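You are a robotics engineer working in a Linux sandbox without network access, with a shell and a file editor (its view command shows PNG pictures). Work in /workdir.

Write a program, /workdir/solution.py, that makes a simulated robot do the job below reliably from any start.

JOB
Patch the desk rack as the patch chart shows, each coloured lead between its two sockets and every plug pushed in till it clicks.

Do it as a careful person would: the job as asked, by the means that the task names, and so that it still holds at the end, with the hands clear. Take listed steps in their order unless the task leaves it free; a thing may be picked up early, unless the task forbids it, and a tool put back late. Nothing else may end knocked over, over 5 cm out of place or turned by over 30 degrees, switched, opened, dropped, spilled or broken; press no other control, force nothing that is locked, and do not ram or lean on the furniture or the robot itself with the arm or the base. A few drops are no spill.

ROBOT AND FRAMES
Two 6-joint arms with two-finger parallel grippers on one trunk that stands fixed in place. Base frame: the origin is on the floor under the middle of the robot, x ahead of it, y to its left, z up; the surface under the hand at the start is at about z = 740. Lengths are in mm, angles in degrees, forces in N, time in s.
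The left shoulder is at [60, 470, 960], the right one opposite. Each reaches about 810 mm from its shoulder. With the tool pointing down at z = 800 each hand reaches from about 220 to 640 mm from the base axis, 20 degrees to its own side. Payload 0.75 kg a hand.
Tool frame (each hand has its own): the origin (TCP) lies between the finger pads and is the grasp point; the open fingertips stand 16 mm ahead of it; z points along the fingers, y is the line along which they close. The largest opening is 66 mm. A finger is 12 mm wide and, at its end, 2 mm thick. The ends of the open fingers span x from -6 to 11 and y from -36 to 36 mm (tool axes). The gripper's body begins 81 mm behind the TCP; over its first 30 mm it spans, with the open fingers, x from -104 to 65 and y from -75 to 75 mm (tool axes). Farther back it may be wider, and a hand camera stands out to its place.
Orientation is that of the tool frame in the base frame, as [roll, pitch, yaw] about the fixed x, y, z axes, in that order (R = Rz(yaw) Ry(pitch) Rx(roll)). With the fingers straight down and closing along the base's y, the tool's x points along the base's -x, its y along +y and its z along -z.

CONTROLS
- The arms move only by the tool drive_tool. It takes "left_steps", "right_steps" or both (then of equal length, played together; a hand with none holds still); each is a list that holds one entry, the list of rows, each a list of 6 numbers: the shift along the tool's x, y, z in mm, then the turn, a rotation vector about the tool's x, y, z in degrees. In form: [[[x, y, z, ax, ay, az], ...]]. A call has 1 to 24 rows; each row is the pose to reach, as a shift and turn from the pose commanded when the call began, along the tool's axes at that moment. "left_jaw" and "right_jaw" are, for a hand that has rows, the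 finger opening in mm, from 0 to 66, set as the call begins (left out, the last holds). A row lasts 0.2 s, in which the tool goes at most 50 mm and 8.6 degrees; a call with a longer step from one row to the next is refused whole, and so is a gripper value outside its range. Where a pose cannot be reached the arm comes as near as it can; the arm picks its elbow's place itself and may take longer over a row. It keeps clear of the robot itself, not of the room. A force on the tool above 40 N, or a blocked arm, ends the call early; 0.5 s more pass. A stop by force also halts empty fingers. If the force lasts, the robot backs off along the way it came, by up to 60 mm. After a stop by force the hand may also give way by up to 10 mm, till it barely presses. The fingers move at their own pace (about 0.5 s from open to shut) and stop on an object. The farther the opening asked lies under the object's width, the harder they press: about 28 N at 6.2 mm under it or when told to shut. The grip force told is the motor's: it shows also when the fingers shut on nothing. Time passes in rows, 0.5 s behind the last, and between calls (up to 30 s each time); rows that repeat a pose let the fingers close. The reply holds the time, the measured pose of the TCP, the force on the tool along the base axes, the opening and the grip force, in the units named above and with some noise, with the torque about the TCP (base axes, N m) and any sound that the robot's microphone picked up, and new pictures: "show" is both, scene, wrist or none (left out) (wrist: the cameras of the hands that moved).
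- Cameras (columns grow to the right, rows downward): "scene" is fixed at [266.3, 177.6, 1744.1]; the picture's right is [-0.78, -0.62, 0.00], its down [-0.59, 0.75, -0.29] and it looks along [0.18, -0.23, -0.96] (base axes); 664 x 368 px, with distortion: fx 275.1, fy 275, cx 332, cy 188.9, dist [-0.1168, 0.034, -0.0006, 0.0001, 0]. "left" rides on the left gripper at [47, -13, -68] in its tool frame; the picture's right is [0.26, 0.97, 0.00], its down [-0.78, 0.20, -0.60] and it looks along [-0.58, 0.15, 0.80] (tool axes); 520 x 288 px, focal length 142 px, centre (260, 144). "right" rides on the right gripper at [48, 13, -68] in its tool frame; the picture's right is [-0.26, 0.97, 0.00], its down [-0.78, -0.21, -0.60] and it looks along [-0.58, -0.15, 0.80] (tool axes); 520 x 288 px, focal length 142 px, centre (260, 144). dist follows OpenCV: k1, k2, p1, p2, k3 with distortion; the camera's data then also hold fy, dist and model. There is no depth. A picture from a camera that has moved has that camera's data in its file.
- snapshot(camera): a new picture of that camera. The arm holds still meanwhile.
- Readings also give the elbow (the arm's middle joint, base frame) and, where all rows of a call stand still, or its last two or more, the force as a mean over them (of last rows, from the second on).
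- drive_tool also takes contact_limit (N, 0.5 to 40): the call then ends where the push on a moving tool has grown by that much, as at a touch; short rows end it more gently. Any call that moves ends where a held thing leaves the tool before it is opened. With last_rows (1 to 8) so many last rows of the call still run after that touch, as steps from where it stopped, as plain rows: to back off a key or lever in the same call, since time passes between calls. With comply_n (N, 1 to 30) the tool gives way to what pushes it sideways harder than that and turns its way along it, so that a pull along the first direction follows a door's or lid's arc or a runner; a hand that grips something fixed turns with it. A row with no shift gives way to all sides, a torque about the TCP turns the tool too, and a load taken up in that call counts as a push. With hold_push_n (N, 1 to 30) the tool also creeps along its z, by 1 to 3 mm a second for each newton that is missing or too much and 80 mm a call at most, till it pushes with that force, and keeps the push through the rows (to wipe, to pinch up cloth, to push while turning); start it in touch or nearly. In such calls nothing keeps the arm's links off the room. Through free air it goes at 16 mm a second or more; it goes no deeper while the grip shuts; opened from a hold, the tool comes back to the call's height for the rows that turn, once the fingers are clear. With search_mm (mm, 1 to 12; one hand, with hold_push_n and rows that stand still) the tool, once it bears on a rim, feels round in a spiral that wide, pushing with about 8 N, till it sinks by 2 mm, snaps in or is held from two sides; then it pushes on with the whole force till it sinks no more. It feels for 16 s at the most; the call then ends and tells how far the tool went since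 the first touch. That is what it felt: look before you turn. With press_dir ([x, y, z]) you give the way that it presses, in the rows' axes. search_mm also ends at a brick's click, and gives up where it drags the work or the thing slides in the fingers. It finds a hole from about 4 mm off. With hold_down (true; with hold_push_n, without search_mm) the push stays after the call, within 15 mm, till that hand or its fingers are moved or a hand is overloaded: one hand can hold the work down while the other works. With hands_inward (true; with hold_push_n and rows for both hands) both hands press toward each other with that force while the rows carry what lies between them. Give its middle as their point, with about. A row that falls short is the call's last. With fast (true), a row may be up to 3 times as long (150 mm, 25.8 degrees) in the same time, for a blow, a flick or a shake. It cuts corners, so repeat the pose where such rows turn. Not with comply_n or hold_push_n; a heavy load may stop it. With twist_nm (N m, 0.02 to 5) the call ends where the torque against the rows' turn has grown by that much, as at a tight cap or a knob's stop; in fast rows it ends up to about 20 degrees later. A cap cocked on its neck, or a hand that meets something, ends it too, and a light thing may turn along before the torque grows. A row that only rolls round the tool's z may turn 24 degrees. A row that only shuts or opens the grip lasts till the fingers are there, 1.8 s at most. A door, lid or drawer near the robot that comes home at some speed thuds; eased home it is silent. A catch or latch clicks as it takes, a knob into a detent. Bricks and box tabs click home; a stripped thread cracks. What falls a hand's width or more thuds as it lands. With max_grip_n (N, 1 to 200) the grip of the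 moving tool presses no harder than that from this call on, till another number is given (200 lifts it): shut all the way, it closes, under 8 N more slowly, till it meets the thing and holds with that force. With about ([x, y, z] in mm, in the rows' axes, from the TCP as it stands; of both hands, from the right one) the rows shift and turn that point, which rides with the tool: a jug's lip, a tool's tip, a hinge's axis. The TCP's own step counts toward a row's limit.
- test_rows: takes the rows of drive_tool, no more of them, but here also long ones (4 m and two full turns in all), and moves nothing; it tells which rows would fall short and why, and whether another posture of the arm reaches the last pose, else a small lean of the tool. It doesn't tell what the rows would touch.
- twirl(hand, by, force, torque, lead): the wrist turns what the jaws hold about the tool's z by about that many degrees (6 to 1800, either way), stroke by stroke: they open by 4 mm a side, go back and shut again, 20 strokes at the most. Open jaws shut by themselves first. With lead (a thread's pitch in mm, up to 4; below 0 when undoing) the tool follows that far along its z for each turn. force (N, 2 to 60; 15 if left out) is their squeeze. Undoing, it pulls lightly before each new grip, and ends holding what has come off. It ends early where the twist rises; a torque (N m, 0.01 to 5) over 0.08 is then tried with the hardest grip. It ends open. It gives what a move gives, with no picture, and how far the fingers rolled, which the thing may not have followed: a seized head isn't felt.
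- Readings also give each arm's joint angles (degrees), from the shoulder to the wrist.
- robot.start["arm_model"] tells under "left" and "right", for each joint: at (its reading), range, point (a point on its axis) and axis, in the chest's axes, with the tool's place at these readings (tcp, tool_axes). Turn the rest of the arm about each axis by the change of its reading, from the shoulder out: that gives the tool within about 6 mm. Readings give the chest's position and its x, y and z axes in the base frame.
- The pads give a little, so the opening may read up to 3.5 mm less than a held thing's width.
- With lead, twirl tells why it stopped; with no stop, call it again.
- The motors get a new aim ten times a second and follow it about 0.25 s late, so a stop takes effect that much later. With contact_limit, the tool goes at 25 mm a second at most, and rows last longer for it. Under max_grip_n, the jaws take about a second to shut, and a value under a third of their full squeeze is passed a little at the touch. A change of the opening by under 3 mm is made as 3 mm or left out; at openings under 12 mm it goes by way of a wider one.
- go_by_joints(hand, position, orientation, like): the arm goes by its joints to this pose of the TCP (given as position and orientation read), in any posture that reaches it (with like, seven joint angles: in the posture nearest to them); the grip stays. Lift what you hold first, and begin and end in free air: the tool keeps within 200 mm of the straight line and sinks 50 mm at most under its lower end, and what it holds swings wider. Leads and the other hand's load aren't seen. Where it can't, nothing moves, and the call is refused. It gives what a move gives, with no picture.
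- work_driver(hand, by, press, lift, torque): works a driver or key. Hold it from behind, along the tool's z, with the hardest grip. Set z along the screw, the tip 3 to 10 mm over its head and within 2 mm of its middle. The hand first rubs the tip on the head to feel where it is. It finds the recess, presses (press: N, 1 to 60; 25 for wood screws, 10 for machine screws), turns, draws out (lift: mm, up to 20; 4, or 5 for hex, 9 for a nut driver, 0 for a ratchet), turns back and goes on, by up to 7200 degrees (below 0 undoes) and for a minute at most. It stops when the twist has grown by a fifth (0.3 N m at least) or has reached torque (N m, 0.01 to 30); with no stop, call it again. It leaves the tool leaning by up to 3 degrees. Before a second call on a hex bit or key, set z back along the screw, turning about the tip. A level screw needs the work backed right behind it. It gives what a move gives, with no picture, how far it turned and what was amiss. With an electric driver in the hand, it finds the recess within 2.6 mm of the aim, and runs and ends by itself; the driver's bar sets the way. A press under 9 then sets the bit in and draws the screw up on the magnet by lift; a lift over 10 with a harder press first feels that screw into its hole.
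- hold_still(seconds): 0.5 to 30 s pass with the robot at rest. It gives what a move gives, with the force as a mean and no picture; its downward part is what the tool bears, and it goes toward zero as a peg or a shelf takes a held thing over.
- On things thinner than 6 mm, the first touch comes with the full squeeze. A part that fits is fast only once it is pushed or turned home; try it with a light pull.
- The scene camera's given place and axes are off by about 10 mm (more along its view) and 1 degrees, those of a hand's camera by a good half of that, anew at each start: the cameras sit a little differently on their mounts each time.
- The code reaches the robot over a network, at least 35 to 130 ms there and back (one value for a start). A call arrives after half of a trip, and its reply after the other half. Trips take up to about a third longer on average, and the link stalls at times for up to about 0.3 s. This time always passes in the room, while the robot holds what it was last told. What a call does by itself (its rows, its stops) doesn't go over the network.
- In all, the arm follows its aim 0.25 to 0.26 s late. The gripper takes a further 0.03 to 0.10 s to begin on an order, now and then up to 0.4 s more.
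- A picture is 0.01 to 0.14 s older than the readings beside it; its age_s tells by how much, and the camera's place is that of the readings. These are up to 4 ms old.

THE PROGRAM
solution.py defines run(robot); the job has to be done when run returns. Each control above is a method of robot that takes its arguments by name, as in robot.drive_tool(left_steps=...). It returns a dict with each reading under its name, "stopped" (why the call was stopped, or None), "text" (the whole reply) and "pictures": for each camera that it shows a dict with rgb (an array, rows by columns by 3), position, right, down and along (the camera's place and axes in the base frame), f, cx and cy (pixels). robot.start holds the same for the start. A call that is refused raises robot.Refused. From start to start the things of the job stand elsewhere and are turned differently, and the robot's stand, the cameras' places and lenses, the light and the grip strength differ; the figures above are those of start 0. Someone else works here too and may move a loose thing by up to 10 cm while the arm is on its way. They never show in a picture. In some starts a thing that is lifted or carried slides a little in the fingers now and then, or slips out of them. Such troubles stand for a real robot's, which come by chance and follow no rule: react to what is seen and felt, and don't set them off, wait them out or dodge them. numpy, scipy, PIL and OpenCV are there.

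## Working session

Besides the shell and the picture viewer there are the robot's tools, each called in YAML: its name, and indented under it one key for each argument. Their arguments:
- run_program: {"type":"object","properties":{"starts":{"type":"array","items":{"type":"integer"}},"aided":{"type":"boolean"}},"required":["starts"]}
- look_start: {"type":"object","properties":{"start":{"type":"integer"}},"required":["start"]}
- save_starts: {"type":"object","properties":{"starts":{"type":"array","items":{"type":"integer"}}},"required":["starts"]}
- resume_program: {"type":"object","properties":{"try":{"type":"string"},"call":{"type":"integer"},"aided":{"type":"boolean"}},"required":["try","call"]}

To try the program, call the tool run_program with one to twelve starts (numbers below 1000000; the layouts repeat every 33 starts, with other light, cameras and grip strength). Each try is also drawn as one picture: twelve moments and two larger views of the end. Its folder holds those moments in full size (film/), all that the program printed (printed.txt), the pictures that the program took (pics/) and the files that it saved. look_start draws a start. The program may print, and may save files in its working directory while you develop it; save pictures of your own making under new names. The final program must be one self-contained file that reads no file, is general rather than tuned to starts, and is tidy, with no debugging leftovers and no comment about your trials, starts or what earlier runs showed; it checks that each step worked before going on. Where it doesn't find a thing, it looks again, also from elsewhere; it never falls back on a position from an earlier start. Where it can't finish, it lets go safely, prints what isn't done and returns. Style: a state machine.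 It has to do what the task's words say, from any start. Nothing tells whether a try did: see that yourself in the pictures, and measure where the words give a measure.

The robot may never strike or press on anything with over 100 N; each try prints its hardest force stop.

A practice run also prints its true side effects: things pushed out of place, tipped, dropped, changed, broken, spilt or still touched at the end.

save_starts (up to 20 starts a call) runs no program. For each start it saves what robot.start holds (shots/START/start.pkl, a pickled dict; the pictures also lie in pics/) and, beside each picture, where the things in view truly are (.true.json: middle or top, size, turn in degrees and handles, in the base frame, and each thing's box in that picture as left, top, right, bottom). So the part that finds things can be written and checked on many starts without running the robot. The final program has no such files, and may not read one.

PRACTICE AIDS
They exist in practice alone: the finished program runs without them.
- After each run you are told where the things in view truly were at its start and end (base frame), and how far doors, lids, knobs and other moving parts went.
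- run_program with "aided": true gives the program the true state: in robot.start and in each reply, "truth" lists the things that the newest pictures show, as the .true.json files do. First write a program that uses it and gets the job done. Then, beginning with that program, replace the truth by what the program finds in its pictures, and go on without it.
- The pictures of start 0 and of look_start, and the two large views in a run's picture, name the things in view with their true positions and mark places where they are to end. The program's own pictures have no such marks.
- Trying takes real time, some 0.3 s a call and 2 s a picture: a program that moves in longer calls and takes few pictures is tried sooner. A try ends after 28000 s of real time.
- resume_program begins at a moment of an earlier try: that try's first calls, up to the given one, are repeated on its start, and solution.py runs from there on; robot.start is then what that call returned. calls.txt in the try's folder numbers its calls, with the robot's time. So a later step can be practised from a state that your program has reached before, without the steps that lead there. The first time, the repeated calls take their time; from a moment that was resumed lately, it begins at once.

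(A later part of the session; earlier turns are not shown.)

```bash
cd /workdir && python en.py 033 | grep -E "first|^ok|try"; for s in 1337 1370 1394; do echo == $s; grep -E "APPROACH|FAIL|DRAG|BACK|DISMISS|plan|pop|COVERED" runs/033_start$s/dev.txt | sed 's/the commanded pose.*//; s/cost //; s/  */ /g' | cut -c1-150; done; grep -H "FAIL" runs/033_start1[4-6]*/dev.txt | cut -c1-150
```

```text
first tries 120 ok 0.9916666666666667
ok 1 119 settle [-0.65 -0.02 -0.08] [0.99 0.53 0.63] tip [ 6.9  -0.31 -0.05] [0.55 0.56 0.59] F [-2.31  1.21 -0.82]
ok 0 1 settle [-0.41 -0.35 -0.08] [0. 0. 0.] tip [-1.04 -0.9  -5.25] [0. 0. 0.] F [-11.2   1.5  -0.3]
try 1 1 1.0
try 2 0 0.0
try 3 0 0.0
try 4 0 0.0
try 5 0 0.0
== 1337
 plan [] 19.7 y292~432 y239~366 r129>2 r79>1 b-178>9 b-133>5 w-55~-122 w-12>6 g-310>11 g-258>7 w-55>10 y239>3 y292>4
101.6 APPROACH left yellow->3 0.12 obs 0.00 behind 42 spot 432 at [-95.6 295.03] yaw 3
 plan [] 17.8 y252~366 r128>2 r78>1 b-178>9 b-133>5 w-54~-122 w-12>6 g-310>11 g-259>7 w-54>10 y252>3 y431>4
153.2 APPROACH left yellow->3 0.87 obs 0.00 behind 42 spot 366 at [-85.7 222.42] yaw -33
 plan [] 15.7 r128>2 r78>1 b-178>9 b-134>5 w-55~-122 w-12>6 g-310>11 g-259>7 w-55>10 y365>3 y436>4
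201.3 APPROACH left red->2 0.01 obs 0.00 behind 42 spot None at [-48.75 112.6 ] yaw -16
 plan [] 15.4 r91>1 b-178>9 b-134>5 w-54~-122 w-12>6 g-310>11 g-258>7 w-54>10 y365>3 y436>4
265.6 APPROACH left red->1 0.18 obs 0.00 behind 42 spot None at [-70.65 51.22] yaw -47
 plan [] 14.7 b-179>9 b-134>5 w-55~-122 w-12>6 g-310>11 g-259>7 w-55>10 y365>3 y436>4
331.3 APPROACH right blue->9 0.02 obs 0.00 behind 42 spot None at [-100.6 -208.63] yaw -33
 plan [] 19.1 b-111>5 w-56~-122 w-22>6 g-310>11 g-259>7 w-56>10 y365>3 y436>4
387.5 APPROACH right blue->5 1.92 obs 1.89 behind 42 spot None at [ -22.99 -112.07] yaw -1
 plan [] 42.9 w93~-72 w108~-22 y365>3 y436>4 w108>6 w93~-105 g-310>11 g-258>7 w93>10
473.7 APPROACH right white->6 2.30 obs 0.30 behind 42 spot -72 at [-30.55 146.77] yaw 80
484.2 DRAG right white->6 11.06 obs 7.50 behind 66 spot -72 at [-27.42 152.24] yaw 64
 plan [] 48.2 w89~-72 w90~-22 y365>3 y436>4 w89~-105 w90>6 g-310>11 g-259>7 w89>10
511.3 APPROACH right white->6 5.26 obs 2.37 behind 42 spot -72 at [-28.91 142.88] yaw 77
522.1 DRAG right white->6 11.17 obs 7.50 behind 66 spot -72 at [-25.07 146.4 ] yaw 61
 FAIL drag ended early: stopped in row 12 (right hand): the force on the tool passed its limit at 42 N (the readings are from after the stop); 
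 plan [] 45.0 w90~-72 w102~-22 y365>3 y436>4 w102>6 w90~-105 g-310>11 g-259>7 w90>10
549.1 APPROACH right white->6 3.93 obs 1.98 behind 42 spot -72 at [-40.83 144.24] yaw 80
 plan [bw=2] 11.5 w106>6 y365>3 y436>4 w-73~-105 g-310>11 g-259>7 w-73>10
597.6 APPROACH right white->6 0.00 obs 0.00 behind 42 spot None at [-132.29 149.52] yaw 52
 plan [] 10.8 y365>3 y436>4 w-80~-105 g-310>11 g-258>7 w-80>10
660.4 APPROACH left yellow->3 0.47 obs 0.00 behind 42 spot None at [-30.03 365.34] yaw 0
 plan [] 9.9 y349>4 w-80~-105 g-310>11 g-259>7 w-80>10
715.6 APPROACH left yellow->4 0.01 obs 0.00 behind 42 spot None at [-84.89 392.01] yaw 52
 plan [] 6.0 w-80~-105 g-310>11 g-259>7 w-80>10
775.6 APPROACH right white->10 0.01 obs 0.00 behind 42 spot -105 at [-27.3 -96.17] yaw -17
 plan [] 3.4 g-310>11 g-258>7 w-104>10
811.7 APPROACH right green->11 0.54 obs 0.00 behind 42 spot None at [ -36.7 -319.22] yaw -10
 plan [] 3.1 g-260>7 w-103>10
865.8 APPROACH right green->7 0.59 obs 0.00 behind 42 spot None at [ -23.02 -258.26] yaw 2
 plan [bg=2 gw=2] 1.9 w-103>10
915.9 APPROACH right white->10 0.01 obs 0.00 behind 42 spot None at [ -36.18 -126.98] yaw -26
== 1370
 plan [] 19.4 y290~416 y238~366 r128>2 r77>1 b-178>9 b-134>5 w-60~-122 w-15>6 g-310>11 g-259>7 w-60>10 y238>3 y290>4
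108.0 APPROACH left yellow->3 0.11 obs 0.00 behind 42 spot 416 at [-95.95 293.63] yaw 4
 plan [] 16.9 y249~366 r128>2 r77>1 b-178>9 b-133>5 w-54~-122 w-11>6 g-310>11 g-259>7 y249>3 y414>4 w-54>10
160.8 APPROACH left yellow->3 0.71 obs 0.00 behind 42 spot 366 at [-83.31 223.07] yaw -29
 plan [] 15.2 r129>2 r77>1 b-178>9 b-133>5 w-60~-122 w-15>6 g-310>11 g-258>7 w-60>10 y365>3 y419>4
208.9 APPROACH left red->2 0.01 obs 0.00 behind 42 spot None at [-49.82 113.23] yaw -17
 plan [] 14.8 r93>1 b-178>9 b-133>5 w-60~-122 w-16>6 g-310>11 g-258>7 w-60>10 y365>3 y419>4
269.7 APPROACH left red->1 0.18 obs 0.00 behind 42 spot None at [-69.86 53.27] yaw -46
 plan [] 14.0 b-178>9 b-133>5 w-60~-122 w-11>6 g-310>11 g-258>7 w-60>10 y365>3 y419>4
335.9 APPROACH right blue->9 0.15 obs 0.12 behind 42 spot None at [-100.01 -207.07] yaw -32
 plan [] 19.6 b-109>5 w-58~-105 w-22>6 g-310>11 g-259>7 w-58>10 y365>3 y419>4
391.8 APPROACH right blue->5 3.80 obs 3.77 behind 42 spot None at [ -25.4 -109.47] yaw -0
401.6 DRAG right blue->5 3.49 obs 3.46 behind 42 spot None at [ -25.89 -110.34] yaw -1
 plan [] 26.3 w39~-72 w41~105 b-5>5 w41>6 y366>3 y419>4 w39~-105 g-310>11 g-259>7 w39>10
461.7 APPROACH right white->6 1.68 obs 0.00 behind 42 spot -72 at [-110.17 90.34] yaw 69
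 plan [bw=2] 17.9 w2~105 b-11>5 w-70>6 g-310>11 g-259>7 w2>10 y365>3 y419>4
507.0 APPROACH right white->6 2.01 obs 1.40 behind 42 spot 105 at [-62.48 44.8 ] yaw 51
 plan [] 17.5 w109~155 w21~105 b-11>5 g-310>11 g-258>7 w21>6 w109>10 y365>3 y419>4
551.7 APPROACH left white->6 0.00 obs 0.00 behind 42 spot 155 at [-37.76 132.64] yaw 25
 plan [] 15.2 w71~105 b-14>5 g-310>11 g-258>7 w71>6 w155>10 y365>3 y419>4
591.0 APPROACH left white->6 0.00 obs 0.00 behind 42 spot 105 at [-64.72 37.76] yaw -37
 plan [] 11.0 b-14>5 g-310>11 g-259>7 w102>6 w145>10 y366>3 y419>4
633.4 APPROACH right blue->5 0.35 obs 0.00 behind 42 spot None at [-38. 23.38] yaw 42
 plan [] 11.1 g-310>11 g-259>7 w101>6 w144>10 y365>3 y419>4
689.9 APPROACH right green->11 0.57 obs 0.00 behind 42 spot None at [ -36.85 -318.93] yaw -9
 plan [] 10.0 g-250>7 w102>6 w145>10 y365>3 y419>4
745.0 APPROACH right green->7 0.76 obs 0.00 behind 42 spot None at [ -11.02 -240.04] yaw 10
 plan [bg=2] 9.6 w102>6 w144>10 y365>3 y419>4
801.1 APPROACH left white->6 0.01 obs 0.00 behind 42 spot None at [-29.78 101.49] yaw -0
 plan [bg=2 bw=2] 38.2 w65>10 y365>3 y419>4
861.8 APPROACH right white->10 9.54 obs 7.50 behind 42 spot None at [-77.9 115.68] yaw 66
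870.5 DRAG right white->10 9.46 obs 7.50 behind 42 spot None at [-81.52 116.1 ] yaw 69
 plan [bg=2] 41.9 w5>10 y365>3 y419>4
899.6 APPROACH right white->10 7.52 obs 7.50 behind 42 spot None at [-2.01 38.85] yaw 38
906.5 DRAG right white->10 7.50 obs 7.50 behind 42 spot None at [20.13 -0.02] yaw 1
 FAIL drag ended early: stopped in row 12 (right hand): the force on the tool passed its limit at 40 N (the readings are from after the stop); 
 plan [bg=2] 42.3 w4>10 y365>3 y419>4
931.9 APPROACH right white->10 7.91 obs 7.50 behind 42 spot None at [-2.7 41.04] yaw 43
939.0 DRAG right white->10 7.91 obs 7.50 behind 42 spot None at [-4.62 41.92] yaw 45
 plan [bg=2] 37.3 w-44>10 y365>3 y419>4
966.4 APPROACH right white->10 7.51 obs 7.50 behind 42 spot None at [ -2.46 -34.64] yaw 10
973.0 DRAG right white->10 7.51 obs 7.50 behind 42 spot None at [ -3.59 -35.99] yaw 8
 plan [bg=2 gw=2] 19.2 w-155>10 y366>3 y419>4
999.5 APPROACH right white->10 0.70 obs 0.09 behind 66 spot None at [ -17.74 -181.81] yaw -29
 COVERED 41.0
 FAIL carry ended early: stopped in row 7 (right hand): the force on the tool passed its limit at 40 N (the readings are from after the stop); 
1020.9 PUT_BACK 
 plan [bg=2 bw=2 gw=2] 31.0 w-176>10 y365>3 y419>4
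1038.3 APPROACH right white->10 1.10 obs 0.10 behind 72 spot None at [ -57.31 -217.1 ] yaw -48
1046.1 DRAG right white->10 7.51 obs 7.50 behind 42 spot None at [ -57.3 -216.94] yaw -47
 plan [bg=2 gw=2] 13.6 w-79>10 y365>3 y419>4
1072.1 APPROACH right white->10 1.99 obs 1.16 behind 57 spot None at [-26.25 -91.76] yaw -13
 plan [bg=2 bw=2 gw=2] 5.3 y365>3 y419>4
1127.2 APPROACH left yellow->3 0.39 obs 0.00 behind 42 spot None at [-29.59 367.19] yaw 2
 plan [bg=2 bw=2 gw=2] 6.4 y344>4
1182.4 APPROACH left yellow->4 0.01 obs 0.00 behind 42 spot None at [-78.03 386.39] yaw 50
 FAIL it isn't home
 FAIL it isn't home
== 1394
 plan [ry=3] -2.4 w10~-55 w61>6 g-258~-281 g-206~-231 b-76>5 b-124>9 y294~365 r174>1 y294~416 y245~366 r124>2 y245>3 y294>4 g-258>11 w10~-105 g-206>7 
105.8 APPROACH left white->6 0.00 obs 0.00 behind 42 spot -55 at [-49.2 26.62] yaw 18
 plan [ry=3] -10.8 y294~354 r174~300 y294~405 y245~355 r124>2 w61>6 y245>3 y294>4 r174>1 b-76>5 g-258~-281 g-206~-231 b-124>9 g-258>11 w-42~-105 g-206
168.8 APPROACH left yellow->3 0.37 obs 0.00 behind 42 spot 354 at [-104.25 306.85] yaw 14
 plan [ry=3] -12.1 w61~-5 b-75>5 g-258~-281 g-206~-231 b-123>9 w61>6 g-258>11 w-42~-105 g-206>7 r185>1 y349~416 y245~366 r127>2 y245>3 y349>4 w-42>10
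232.3 APPROACH left white->6 0.01 obs 0.00 behind 42 spot -5 at [-52.32 75.2 ] yaw 15
 plan [ry=3] -15.1 b-76>5 g-258~-281 g-206~-231 b-123>9 w-44~-105 w-3>6 g-258>11 g-206>7 r184>1 y350~416 y245~366 r127>2 y245>3 y350>4 w-44>10
293.9 APPROACH left blue->5 0.56 obs 0.00 behind 49 spot None at [-30.69 -80.39] yaw -5
 plan [ry=3] -7.8 g-258>11 g-206>7 b-103>9 w0~-122 w20>6 w0>10 r184>1 y349~416 y245~366 r128>2 y245>3 y349>4
376.1 APPROACH right green->11 0.05 obs 0.00 behind 42 spot None at [ -79.89 -266.24] yaw -9
 plan [ry=3] -6.2 g-211>7 b-103>9 w0~-122 w25>6 w0>10 r185>1 y349~416 y245~366 r128>2 y245>3 y349>4
451.3 APPROACH right green->7 0.45 obs 0.00 behind 42 spot None at [ -60.32 -182.82] yaw 31
 plan [bg=2 ry=3] -6.9 r184~301 y349~416 y246~366 r184>1 r128>2 b-103>9 w2~-122 w21>6 w2>10 y246>3 y349>4
523.7 APPROACH left red->1 0.85 obs 0.00 behind 49 spot 301 at [-54.01 163.13] yaw -22
 plan [bg=2 ry=2] 31.1 y350~416 y244~366 r300>1 r131>2 b-103>9 w1~-122 w25>6 w1>10 y244>3 y350>4
569.9 APPROACH left yellow->3 0.43 obs 0.00 behind 42 spot 416 at [-40.03 365.52] yaw 16
 plan [bg=2 ry=2] 30.4 y252~366 r300>1 r132>2 b-102>9 w1~-122 w25>6 w1>10 y252>3 y413>4
611.1 APPROACH left yellow->3 1.42 obs 0.00 behind 42 spot 366 at [-57.13 227.58] yaw -27
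 plan [bg=2] 23.4 r299>1 r132>2 b-103>9 w1~-122 w21>6 w1>10 y365>3 y419>4
652.4 APPROACH left red->1 0.07 obs 0.00 behind 42 spot None at [-35.65 318.81] yaw 21
 plan [bg=2] 25.9 r143>2 b-103>9 w1~-122 w25>6 w1>10 y365>3 y419>4
705.5 APPROACH left red->2 1.12 obs 0.00 behind 42 spot None at [-71.62 101.34] yaw -50
 plan [bg=2] 23.0 b-103>9 w2~-122 w20>6 w2>10 y365>3 y419>4
761.5 APPROACH right blue->9 1.32 obs 0.91 behind 42 spot None at [ -47.02 -139.11] yaw -41
 plan [bg=2] 23.2 w1~-122 w24>6 w1>10 y366>3 y419>4
812.3 APPROACH left white->6 1.48 obs 0.08 behind 42 spot -122 at [-49.52 -42.24] yaw -51
 plan [bg=2 gw=2] 25.1 w-32>6 w-97>10 y365>3 y419>4
852.7 APPROACH right white->6 1.03 obs 0.03 behind 72 spot None at [-55.01 -4.27] yaw 30
 plan [bg=2 gw=2] 7.0 w-118>10 y366>3 y419>4
901.5 APPROACH right white->10 0.87 obs 0.27 behind 42 spot None at [-114.67 -172.36] yaw -79
 COVERED 17.0
929.3 BACK_OUT tip [-36.51 24.59 -26.29] F [-6.8 7.9 -1.1] roll 0
 FAIL it doesn't go in
934.8 PUT_BACK 
 FAIL put_back ended early: out of reach
934.8 PUT_BACK 
 FAIL put_back ended early: out of reach
934.8 PUT_BACK 
 FAIL put_back ended early: out of reach
934.8 PUT_BACK 
 FAIL put_back ended early: out of reach
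 plan [bg=2 gw=2] 32.1 w-173>10 y366>3 y419>4
942.9 APPROACH right white->10 1.32 obs 0.72 behind 66 spot None at [ -65.38 -208.98] yaw -41
 COVERED 16.0
 plan [bg=2 bw=2 gw=2] 5.8 y365>3 y419>4
995.5 APPROACH left yellow->3 0.85 obs 0.00 behind 42 spot None at [-29.25 366.97] yaw 2
 plan [bg=2 bw=2 gw=2] 5.8 y346>4
1044.4 APPROACH left yellow->4 0.09 obs 0.06 behind 42 spot None at [-78.67 388.03] yaw 50
runs/033_start1432/dev.txt:  FAIL lift ended early: stopped in row 7 (right hand): the held thing left the tool; the commanded pose is now the measure
runs/033_start1681/dev.txt:  FAIL lay_down ended early: stopped in row 8 (left hand): the held thing left the tool; the commanded pose is now the meas
```

```bash
cd /workdir && ls && wc -l src/*.py && grep -n "def put_back" -A45 src/m_job.py
```

```text
ba0.py
ba1.py
ba2.py
ba3.py
build.sh
cam0.py
ch0.py
ch1.py
col0.py
dev.py
devlog.py
dq.py
dw.py
ek.py
en.py
en2.py
ev.py
ev2.py
exp1.py
exp2.py
exp3.py
exp4.py
exp5.py
f0.py
f1.py
f2.py
f3.py
fe.py
fe2.py
fe3.py
fv.py
gm.py
ih.py
ih2.py
k1.py
k10.py
k2.py
k3.py
k4.py
k5.py
k6.py
k7.py
k8.py
k9.py
lg.py
lib0.py
mont.py
nb.py
nb2.py
nb3.py
od.py
p1.py
p2.py
p3.py
p4.py
pa.sh
pb1.py
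pd.py
pics
pm.py
pv.py
r1.py
r2.py
r3.py
r4.py
r5.py
r6.py
r7.py
r8.py
rc.py
rg.py
rm1.py
rm2.py
rp.py
runs
rv.py
sb.py
script.py
script_old.py
shots
sm.py
solution.py
solution_026.py
src
src_023
src_026
start0
sv.py
t1.py
t2.py
t3.py
tc.py
tc2.py
tc3.py
tc4.py
tl.py
tmp
ts.py
tv.py
tw.py
um.py
v1.py
v2.py
v3.py
v4.py
v5.py
v6.py
v7.py
v8.py
v9.py
xarm.py
z1.py
   114 src/a_geometry.py
   147 src/b_picture.py
   179 src/c_rack.py
    53 src/d_fingers.py
   260 src/e_plug.py
    68 src/f_chart.py
   110 src/g_kinematics.py
    58 src/h_errors.py
   207 src/i_arm.py
   174 src/j_cables.py
   211 src/j_grips.py
   300 src/k_plan.py
   582 src/m_job.py
  2463 total
372:    def put_back(self):
373-        """Put the plug down where it came from."""
374-        place = level(self.plug)
375-        return self.set_down(off_desk(place.shifted(min(-25 - place.p[0], 0) * X) @ self.held.inv()))
376-
377-    def set_down(self, tool):
378-        """Bring the tool down to a pose on the desk and let go there."""
379-        arm = self.arm
380-        self.make_room(arm, tool.p[1])
381-        arm.go(tool.shifted((CARRY_HEIGHT - PLUG_HEIGHT) * Z), work=tool, pace=20)
382-        arm.slide(tool.shifted(0.7 * Z), pace=7, learn=False)
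383-        self.held = None
384-        arm.relax(jaw=OPENING)
385-        arm.slide(arm.tool.shifted(3 * Z), learn=False)
386-        arm.relax(jaw=widest_opening(arm.tool, self.filled), rows=4)
387-        return self.withdraw
388-
389-    def withdraw(self):
390-        """Open the fingers and take the hand up."""
391-        arm = self.arm
392-        self.held = None
393-        if arm.width < OPENING - 3:
394-            arm.relax(jaw=OPENING, rows=4)
395-        ways = (-arm.tool.R[:, 2], Z, Z + X / 2)[min(self.stops // 2, 2):]
396-        clear = min((arm.tool.shifted(30 * way) for way in ways), key=lambda pose: arm.posture(pose)[0] >= HOPELESS)
397-        arm.slide(clear, rise=95 - clear.p[2], pace=12)
398-        return self.survey
399-
400-    # ------------------------------------------------------------ plugging it in
401-
402-    def goal(self, depth):
403-        """The tool's pose with the held plug's tip that far into the socket."""
404-        aim = AIMS[self.misses[self.socket] % len(AIMS)]
405-        return in_socket(self.socket, depth, self.roll).shifted(np.r_[0, aim]) @ self.held.inv()
406-
407-    def tip(self):
408-        """Where the held plug's tip is, from the mouth of its socket."""
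409-        return self.arm.tool(self.held.p) - SOCKETS[self.socket]
410-
411-    def fits(self):
412-        """Whether the plug is held so that the hand can push it home."""
413-        tool = self.goal(HOME_DEPTH + 1)
414-        return crowding(tool, set(self.filled) - {self.socket}) + self.arm.posture(tool)[0] < UNFIT
415-
416-    def carry(self):
417-        """Bring the plug in front of its socket."""
```

```bash
cd /workdir && grep -n "def lay_down" -A50 src/m_job.py; grep -n "def withdraw" -A40 src/m_job.py; grep -n "def free_spot" -A30 src/*.py; cat build.sh
```

```text
360:    def lay_down(self):
361-        """Put the plug on a clear part of the desk: at its parking spot, else about where it came from."""
362-        self.setbacks[self.socket] += 0.5
363-        y = self.plug(-55 * X)[1] if self.spot is None else self.spot
364-        self.planner.parked[self.colour].append(y)
365-        yaw = springing(self.ends, self.index, y)
366-        tool = free_spot(self.arm, self.pictures, self.colour, self.plug, self.held, y, yaw, self.filled)
367-        if tool is None:
368-            return self.put_back
369-        self.note_crossings(tool(self.held(-55 * X))[1])
370-        return self.set_down(tool)
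371-
372-    def put_back(self):
373-        """Put the plug down where it came from."""
374-        place = level(self.plug)
375-        return self.set_down(off_desk(place.shifted(min(-25 - place.p[0], 0) * X) @ self.held.inv()))
376-
377-    def set_down(self, tool):
378-        """Bring the tool down to a pose on the desk and let go there."""
379-        arm = self.arm
380-        self.make_room(arm, tool.p[1])
381-        arm.go(tool.shifted((CARRY_HEIGHT - PLUG_HEIGHT) * Z), work=tool, pace=20)
382-        arm.slide(tool.shifted(0.7 * Z), pace=7, learn=False)
383-        self.held = None
384-        arm.relax(jaw=OPENING)
385-        arm.slide(arm.tool.shifted(3 * Z), learn=False)
386-        arm.relax(jaw=widest_opening(arm.tool, self.filled), rows=4)
387-        return self.withdraw
388-
389-    def withdraw(self):
390-        """Open the fingers and take the hand up."""
391-        arm = self.arm
392-        self.held = None
393-        if arm.width < OPENING - 3:
394-            arm.relax(jaw=OPENING, rows=4)
395-        ways = (-arm.tool.R[:, 2], Z, Z + X / 2)[min(self.stops // 2, 2):]
396-        clear = min((arm.tool.shifted(30 * way) for way in ways), key=lambda pose: arm.posture(pose)[0] >= HOPELESS)
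397-        arm.slide(clear, rise=95 - clear.p[2], pace=12)
398-        return self.survey
399-
400-    # ------------------------------------------------------------ plugging it in
401-
402-    def goal(self, depth):
403-        """The tool's pose with the held plug's tip that far into the socket."""
404-        aim = AIMS[self.misses[self.socket] % len(AIMS)]
405-        return in_socket(self.socket, depth, self.roll).shifted(np.r_[0, aim]) @ self.held.inv()
406-
407-    def tip(self):
408-        """Where the held plug's tip is, from the mouth of its socket."""
409-        return self.arm.tool(self.held.p) - SOCKETS[self.socket]
410-
389:    def withdraw(self):
390-        """Open the fingers and take the hand up."""
391-        arm = self.arm
392-        self.held = None
393-        if arm.width < OPENING - 3:
394-            arm.relax(jaw=OPENING, rows=4)
395-        ways = (-arm.tool.R[:, 2], Z, Z + X / 2)[min(self.stops // 2, 2):]
396-        clear = min((arm.tool.shifted(30 * way) for way in ways), key=lambda pose: arm.posture(pose)[0] >= HOPELESS)
397-        arm.slide(clear, rise=95 - clear.p[2], pace=12)
398-        return self.survey
399-
400-    # ------------------------------------------------------------ plugging it in
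401-
402-    def goal(self, depth):
403-        """The tool's pose with the held plug's tip that far into the socket."""
404-        aim = AIMS[self.misses[self.socket] % len(AIMS)]
405-        return in_socket(self.socket, depth, self.roll).shifted(np.r_[0, aim]) @ self.held.inv()
406-
407-    def tip(self):
408-        """Where the held plug's tip is, from the mouth of its socket."""
409-        return self.arm.tool(self.held.p) - SOCKETS[self.socket]
410-
411-    def fits(self):
412-        """Whether the plug is held so that the hand can push it home."""
413-        tool = self.goal(HOME_DEPTH + 1)
414-        return crowding(tool, set(self.filled) - {self.socket}) + self.arm.posture(tool)[0] < UNFIT
415-
416-    def carry(self):
417-        """Bring the plug in front of its socket."""
418-        arm, socket = self.arm, self.socket
419-        cost, self.roll = best_roll(arm, self.held, socket, self.filled)
420-        if cost > min(AWKWARD + 3 + 4 * self.setbacks[socket], UNFIT):
421-            return self.lay_down
422-        self.tries = len(AIMS)
423-        self.note_crossings(SOCKETS[socket, 1])
424-        above = self.goal(-26).shifted((CARRY_HEIGHT - SOCKETS[socket, 2]) * Z)
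425-        arm.go(above, self.goal(-20), work=self.goal(HOME_DEPTH), pace=20, show=True)
426-        return self.enter
427-
428-    def enter(self):
429-        """Line the tip up with the socket and feed it in."""
src/k_plan.py:42:def free_spot(arm, pictures, colour, plug, held, y, yaw, filled):
src/k_plan.py-43-    """The tool's pose for laying a held plug on a clear part of the desk, about at y and with that heading, or None."""
src/k_plan.py-44-    own = colour, plug(-np.arange(0, 160, 5)[:, None] * X)
src/k_plan.py-45-    best = HOPELESS, None
src/k_plan.py-46-    for x, aside, turn in product((-30, -48, -70, -95), (0, -10, 10, -25, 25), (0, -15, 15, -45, 45, -80, 80)):
src/k_plan.py-47-        spot = lying_at(y + aside, x - abs(yaw) / 3, yaw + turn)
src/k_plan.py-48-        cost = abs(x + 30) / 60 + abs(aside) / 20 + abs(turn) / 30
src/k_plan.py-49-        if cost < best[0]:
src/k_plan.py-50-            cost += 25 * clutter(pictures, spot(patch(np.arange(-80, 1, 8), 18, -1.5)), LEAD_COLOURS, own)
src/k_plan.py-51-            cost += sum(4 * np.exp(-((y + aside - SOCKETS[s, 1]) / 27) ** 2) for s in filled)
src/k_plan.py-52-        for roll in (0, -10, 10, -20, 20) if cost < best[0] else ():
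src/k_plan.py-53-            tool = off_desk(spot @ Pose(0 * Z, rot(roll * X)) @ held.inv())
src/k_plan.py-54-            best = min(best, (cost + arm.posture(tool)[0] + crowding(tool, filled) + (roll / 25) ** 2, tool),
src/k_plan.py-55-                       key=lambda entry: entry[0])
src/k_plan.py-56-    return best[1]
src/k_plan.py-57-
src/k_plan.py-58-
src/k_plan.py-59-def best_grip(arms, pictures, colour, plug, socket, spot, filled, snags):
src/k_plan.py-60-    """The best grip on a plug that is to go into a socket or, if a spot is given, to be parked there."""
src/k_plan.py-61-    best = np.inf, None
src/k_plan.py-62-    for grip in sorted((grip for arm in arms for grip in plug_grips(arm, pictures, colour, plug, filled, snags)),
src/k_plan.py-63-                       key=lambda grip: grip.cost):
src/k_plan.py-64-        if grip.cost >= best[0]:
src/k_plan.py-65-            break
src/k_plan.py-66-        if spot is not None:
src/k_plan.py-67-            onward = min(0.5 * grip.arm.posture(lying_at(spot) @ grip.pose)[0], 2 * AWKWARD)
src/k_plan.py-68-        elif grip.handy:
src/k_plan.py-69-            onward = min(best_roll(grip.arm, as_held(grip.pose.inv()), socket, filled)[0], UNFIT)
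src/k_plan.py-70-        else:
src/k_plan.py-71-            onward = UNFIT
src/k_plan.py-72-        best = min(best, (grip.cost + onward, grip), key=lambda entry: entry[0])
#!/bin/sh
cd /workdir
if [ "$1" = final ]; then cat src/*.py > solution.py
elif [ "$1" = script ]; then (cat src/*.py; sed '/^#SCRIPT/r script.py' devlog.py) > solution.py
else cat src/*.py devlog.py > solution.py; fi
python -c "import solution" && python -m pyflakes solution.py 2>/dev/null; wc -l solution.py
```

```bash
cd /workdir && sed -n 1,130p src/m_job.py
```

```text
# ---------------------------------------------------------------- the job

DESK_HEIGHT = 740.0
CARRY_HEIGHT = 64.0      # of a held plug's axis over the desk
PATIENCE = 15            # setbacks after which a socket is given up
MOST_STATES = 800

# Places of the TCP for looking: x from the rack's face, y from the robot's middle toward the arm's own side,
# height over the desk, then the tool's yaw and lean.
RACK_VIEWS = ((-190, 250, 210, 0, 60), (-110, 70, 150, 0, 50), (-130, 170, 110, 0, 42), (-100, 300, 120, 0, 45),
              (-130, 130, 190, 0, 55))
CHART_VIEWS = ((0, 150, 305, 0, 88), (-10, 70, 305, 0, 88), (-20, 240, 315, 0, 86), (-50, 130, 330, 0, 85))
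DESK_VIEWS = ((-205, 280, 185, -12, 34), (-170, 110, 130, -12, 30), (-250, 300, 200, -12, 22), (-90, 200, 160, 10, 30))
LOOP_VIEWS = [(-185, y, 95, 0, 15) for y in (350, 250, 150, 50)]
ASIDE = (-205, 420, 200, 0, 34)

# Places of the TCP for looking at a plug in its socket: x, y from the socket, the tool's roll, and a cost.
SOCKET_VIEWS = ((-50, 0, 10, 0), (-40, 20, 25, 1), (-65, -20, -10, 1.5), (-60, 40, 35, 2))

# Aims round a socket's middle (y, z), tried in turn while the tip bears on the rim; the arm dips as it reaches out.
AIMS = ((0, 0.6), (0, 1.6), (0, 2.4), (1.8, 0.8), (-1.8, 0.8), (0, -1.2))


class Job:
    """The state machine: each state is a method that returns the next state, or None at the end."""

    def __init__(self, robot):
        self.robot = robot
        self.arms = [Arm(robot, hand) for hand in HANDS]
        self.scene = Picture(robot.start["pictures"]["scene"])
        self.chart = {}                 # the colour that belongs in each socket
        self.filled = {}                # the colour that is in each socket
        self.doubtful = set()           # those whose plug is to be looked at
        self.home = set()               # those whose plug was seen to be home since a hand last worked
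        self.setbacks = Counter()       # by socket; None counts the others
        self.misses = Counter()         # how often a tip has failed to enter each socket
        self.phantoms = []              # colours and poses of plugs that a closer look didn't bear out
        self.snags = []                 # places where a grip failed
        self.pictures = []              # of the desk, from the latest survey
        self.ends = []                  # how the plugs lie and their leads are wound
        self.unread = []                # pairs of leads of which it isn't known how they are wound
        self.handled = None             # the lead that a hand has worked on since the latest survey
        self.planner = None
        self.arm = self.socket = None   # the arm at work, and the socket that it works for
        self.plug = self.index = None   # the plug that it takes, and which of the ends that is
        self.spot = None                # where to park it if it isn't to go in yet
        self.grip = self.held = None    # the grip on it, and its pose in the tool frame
        self.attempt = None             # the place of a grip that is being tried
        self.roll, self.tries = 0.0, 0  # the held plug's roll at its socket, and the tries left for this grip
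        self.states = self.stops = self.studies = 0

    @property
    def colour(self):
        return self.chart[self.socket]

    def run(self):
        """Go from state to state; a move that is stopped, or a fit that breaks down, leads to recover."""
        state = self.find_rack
        while state and self.states < MOST_STATES + 30:
            self.states += 1
            try:
                state = state()
            except (Interrupted, ValueError, ArithmeticError) as why:
                self.stops += 1
                state = self.setback(f"{state.__name__} ended early: {why}", self.recover)
        self.report()

    def setback(self, why, state):
        """Count and tell what didn't work, and go on with that state."""
        self.setbacks[self.socket] += 1
        print(why if self.socket is None else f"{self.colour} plug for socket {self.socket + 1}: {why}")
        return state

    def report(self):
        missing = [f"{colour} plug in socket {s + 1}" for s, colour in self.chart.items() if s not in self.home]
        if not self.chart:
            print("Not done: nothing is patched, since the rack or its chart wasn't made out.")
        else:
            print("Not done or not confirmed: " + ", ".join(missing) if missing else "All leads are patched.")

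    # ------------------------------------------------------------ getting to know the place

    def travel(self, arm, x, y, z, yaw, lean, jaw=14, show=False):
        place = [x, arm.side * y - arm.errors.origin[1], z]
        arm.go(Pose(place, tool_axes(arm.side * yaw, lean)), jaw=jaw, show=show)

    def view_from(self, arm, view, jaw=14):
        """A picture from one of the places for looking, without the plugs that are in sockets."""
        self.travel(arm, *view, jaw=jaw, show=True)
        picture = arm.look()
        for socket in self.filled:
            mask_plug(picture, in_socket(socket, HOME_DEPTH), True)
        return picture

    def make_room(self, arm, *places):
        """Take the other hand aside if it is near one of these places along the rack."""
        other = self.arms[arm is self.arms[0]]
        if min(other.side * (other.tool.p[1] - y) for y in places) < 230:
            self.travel(other, *ASIDE)

    def find_rack(self):
        """Find the rack in the scene picture."""
        origin = search_rack(self.scene, DESK_HEIGHT)
        cover = np.diag([12, 12, 12, 1, 1, 1]) ** 2
        camera, _, value, _ = track_rack(self.scene, self.scene.pose.shifted(-origin), cover)
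        origin[:2] = (self.scene.pose @ camera.inv()).p[:2]
        for arm in self.arms:
            arm.errors = Errors(arm.kinematics, origin, 20)
        if value > 18:
            return self.calibrate if all(arm.mount for arm in self.arms) else self.find_cameras
        return self.setback("The rack doesn't show in the scene picture.", self.clear_view)

    def clear_view(self):
        """Take the hands out of the scene camera's way."""
        if self.setbacks[None] > 4:
            return None
        for arm in self.arms:
            arm.glide(arm.route(arm.q, arm.kinematics.place(arm.reading.p + arm.side * 60 * Y + 15 * Z, arm.q)))
        self.scene = Picture(self.robot.snapshot(camera="scene")["pictures"]["scene"])
        return self.find_rack

    def find_cameras(self):
        """Find where the hand cameras truly sit from their pictures of the open fingers."""
        for arm in self.arms:
            for shift in (30, 60, 90, None):
                if arm.calibrate_mount() or shift is None:
                    break
                arm.slide(arm.tool.shifted(arm.side * shift * Y), jaw=66, show=True)
```

```bash
cd /workdir && cat src/i_arm.py; ls runs | tail -15
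```

```text
# ---------------------------------------------------------------- one arm

FRICTION = np.array([0.2, 0.95, 0.4, 0.45, 0.25, 0.45])     # half the band in which a joint sticks, degrees
SAG = np.array([0.0, 0.5, 0.1, 0.0, 0.1, 0.0])              # how far a joint hangs beyond its command, degrees
STIFFNESS = np.array([2.5, 6.0, 6.0, 1.5, 2.5, 0.5])        # N m a degree


class Interrupted(Exception):
    """A move ended before its last row, or there is no way to make it."""


class OutOfReach(Interrupted):
    """The arm fell short of a row."""


class Arm:
    """Moves in the desk frame. The joints stick and sag, so each command leads its aim by a learnt amount."""

    def __init__(self, robot, hand):
        self.robot, self.hand = robot, hand
        self.kinematics = Kinematics(robot.start, hand)
        self.side = self.kinematics.side
        self.take(robot.start)
        droop = self.q[[1, 2, 4]].sum() - 180.0
        self.command = self.q - np.array([self.q[0] - self.q[5], 0.7 * droop, 0.15 * droop, self.q[3], 0.15 * droop, 0])
        self.bias, self.band = -SAG, FRICTION
        self.mount = self.errors = None
        self.clicked = self.popped = self.sees_rack = False

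    def take(self, reply):
        """Keep the readings and pictures of a reply."""
        self.reply = reply
        self.reading = Pose(reply[self.hand + "_position"], Rotation.from_euler(
            "xyz", reply[self.hand + "_orientation"], degrees=True).as_matrix())
        self.q = self.kinematics.follow(self.reading, np.array(reply[self.hand + "_joint angles"])[JOINTS])
        self.width = reply[self.hand + "_gripper_width"]
        self.force = np.array(reply[self.hand + "_ft_force"])
        self.pictures = dict(reply.get("pictures") or {})

    @property
    def tool(self):
        return self.errors.tool(self.q)

    def posture(self, pose):
        """The strain of the best posture for a pose of the tool, and roughly its readings."""
        ideal = self.errors.base(self.errors.state).inv() @ pose
        best = np.inf, None
        for bent in (1, -1):
            q = self.kinematics.solve(ideal, bent)
            if q is None:
                break
            q -= self.errors.state[Errors.OFFSET]
            best = min(best, (self.kinematics.strain(q), q), key=lambda entry: entry[0])
        return best

    def joints_for(self, pose, q):
        """Readings close to given ones at which the tool truly is at a pose."""
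        for _ in range(3):
            q = self.kinematics.follow(self.kinematics.pose(q) @ self.errors.tool(q).inv() @ pose, q)
        return q

    def call(self, control, command, arguments):
        """Use a control that ends at a joint command, unless it is stopped."""
        try:
            self.take(control(**arguments))
        except self.robot.Refused as refusal:
            raise Interrupted(str(refusal))
        self.command = command
        heard = " ".join(line for line in self.reply["text"].splitlines() if "heard" in line)
        self.clicked |= "snap" in heard or "click" in heard
        self.popped |= "pop" in heard
        if self.reply["stopped"] or "out of reach" in self.reply["text"]:
            self.command, self.bias = self.q, -SAG
            raise Interrupted(self.reply["stopped"]) if self.reply["stopped"] else OutOfReach("out of reach")

    def play(self, commands, jaw=None, show=False):
        """Send joint commands as rows, split where a step is too long for one."""
        path = [self.command]
        for q in commands:
            step = self.kinematics.pose(q).minus(self.kinematics.pose(path[-1]))
            parts = int(max(np.linalg.norm(step[:3]) / 44, np.linalg.norm(step[3:]) / 7.6)) + 1
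            path += list(np.linspace(path[-1], q, parts + 1)[1:])
        for first in range(1, len(path), 24):
            part = path[first:first + 24]
            origin = self.kinematics.pose(self.command).inv()
            rows = [(origin @ self.kinematics.pose(q)).minus(Pose(0 * Z)).tolist() for q in part]
            arguments = {self.hand + "_steps": [rows]}
            if jaw is not None:
                arguments[self.hand + "_jaw"] = float(jaw)
            if show and first + 24 >= len(path):
                arguments["show"] = "wrist"
            self.call(self.robot.drive_tool, part[-1], arguments)

    def hop(self, q):
        """Go by the joints alone, which gets past a straight wrist."""
        pose = self.kinematics.pose(q)
        self.call(self.robot.go_by_joints, q, dict(
            hand=self.hand, position=pose.p.tolist(), like=np.insert(q, 2, 0.0).tolist(),
            orientation=Rotation.from_matrix(pose.R).as_euler("xyz", degrees=True).tolist()))

    def relax(self, jaw=None, rows=3, show=False):
        """Stay put with the motors slack."""
        self.play([self.q + self.bias] * rows, jaw, show)

    def glide(self, path, jaw=None, show=False, learn=True):
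        """Go along a joint path with the friction made up for, ease into its end, and leave the motors slack."""
        start, end = self.q, path[-1]
        before = path[-2] if len(path) > 1 else start
        if np.abs(end - before).max() > 1.0:
            path = path[:-1] + [end + share * (before - end) for share in (0.35, 0.1, 0.0)]
        at, way, commands = start, np.zeros(6), []
        for q in path:
            moving = np.abs(q - at) > 0.025
            way, at = np.where(moving, np.sign(q - at), way), np.where(moving, q, at)
            commands.append(q + self.bias + way * self.band)
        self.play(commands + [commands[-1]] * 2 + [end + self.bias], jaw, show)
        if learn:
            short = self.kinematics.least_step(end, self.reading.p, self.kinematics.pose(end).minus(self.reading),
                                               np.array([1, 1, 1, 3, 3, 3]))
            stuck = (np.abs(self.q - start) < 0.03) & (np.abs(end - start) > 0.04)
            short = (np.clip(short, -0.5, 0.5) + 0.06 * way * stuck) * np.abs(way)
            self.bias = self.bias + 0.45 * short
            self.band = np.clip(self.band + 0.25 * short * way, 0.3 * FRICTION, 2.0 * FRICTION)

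    def route(self, start, end, pace=35.0):
        """A joint path on which the TCP goes straight while the wrist's joints turn evenly."""
        a, b = self.kinematics.pose(start).p, self.kinematics.pose(end).p
        count = int(max(np.linalg.norm(b - a) / pace, np.abs(end - start).max() / 7)) + 1
        return [self.kinematics.place(a + (b - a) * t, start + (end - start) * t)
                for t in np.arange(1, count + 1) / count]

    def lines(self, q, poses, pace):
        """A joint path from q on which the tool goes in straight lines through some poses."""
        path = [q]
        for pose in poses:
            origin = self.errors.tool(path[-1])
            step = pose.minus(origin)
            count = int(max(np.linalg.norm(step[:3]), 3 * np.linalg.norm(step[3:])) / pace) + 1
            for t in np.arange(1, count + 1) / count:
                path.append(self.joints_for(origin.moved(t * step), path[-1]))
        return path[1:]

    def go(self, pose, *onward, work=None, jaw=None, show=False, pace=35.0):
        """Go through free air to a pose and straight on, in the posture that suits the pose of the work to come."""
        q = self.posture(work or pose)[1]
        if q is None:
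            raise Interrupted("out of reach")
        q = self.lines(self.joints_for(work or pose, q), [pose], 15.0)[-1]
        rest = [q] * len(onward) + self.lines(q, onward, 9.0)
        try:
            self.glide(self.route(self.q, q, pace) + rest, jaw, show)
        except OutOfReach:
            if abs(self.q[4]) > 12:
                raise
            self.hop(q + self.bias)
            self.glide([q] + rest, jaw, show)

    def slide(self, *poses, rise=0.0, pace=10.0, jaw=None, show=False, learn=True):
        """Go in straight lines through some poses, and then rise with the wrist's joints as they are."""
        path = self.lines(self.q, poses, pace)
        if rise > 0:
            above = self.kinematics.pose(path[-1]).p + rise * Z
            path += self.route(path[-1], self.kinematics.place(above, path[-1]), pace)
        self.glide(path, jaw, show, learn)

    def settle(self, pose, point, weight, within, tries=4):
        """Nudge the joints till a point of the tool is where the pose has it, each axis counted by its weight."""
        for left in range(tries, -1, -1):
            step = np.r_[pose(point) - self.tool(point), pose.minus(self.tool)[3:]]
            off = np.linalg.norm(step[:3] * weight)
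            if off < within or not left:
                return off
            self.glide([self.q + self.kinematics.least_step(self.q, self.reading(point), step, np.r_[weight, 1, 1, 1])])

    def press(self, pose, point, force):
        """Hold a pose while pushing toward the rack through a point of the tool, making up for the joints' give."""
        q = self.joints_for(pose, self.q)
        way = np.sign(self.joints_for(pose.shifted(3 * X), q) - q)
        torque = force * np.degrees(self.kinematics.jacobian(q, self.kinematics.pose(q)(point))[0]) / 1000
        self.play([q + self.bias + way * self.band + torque / STIFFNESS] * 3)

    def picture(self):
        """The hand camera's picture of this moment."""
        if self.hand not in self.pictures:
            self.play([self.command], show=True)
        return Picture(self.pictures.pop(self.hand))

    def calibrate_mount(self):
        """Find where the camera truly sits from a picture of the open fingers. Returns whether that worked."""
        picture = self.picture()
        self.mount, share = fit_mount(picture, self.reading.inv() @ picture.pose, self.width)
        return share > 0.75

    def look(self):
        """Take a picture, and learn from the rack in it where the hand truly is."""
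        picture = self.picture()
        picture.block_fingers(self.mount)
        self.errors.arrive(self.q)
        expected = self.errors.expect(self.q, self.mount)
        seen, after, value, share = track_rack(picture, *expected[:2])
        self.sees_rack = value > 12 and share > 0.2
        if self.sees_rack:
            self.errors.learn(expected, seen, after)
        picture.camera = self.tool @ self.mount
        return picture
030_start512
031_start512
032_start512
033_start1337
033_start1370
033_start1394
033_start1432
033_start1456
033_start1504
033_start1527
033_start1558
033_start1607
033_start1628
033_start1681
033_start1697
```

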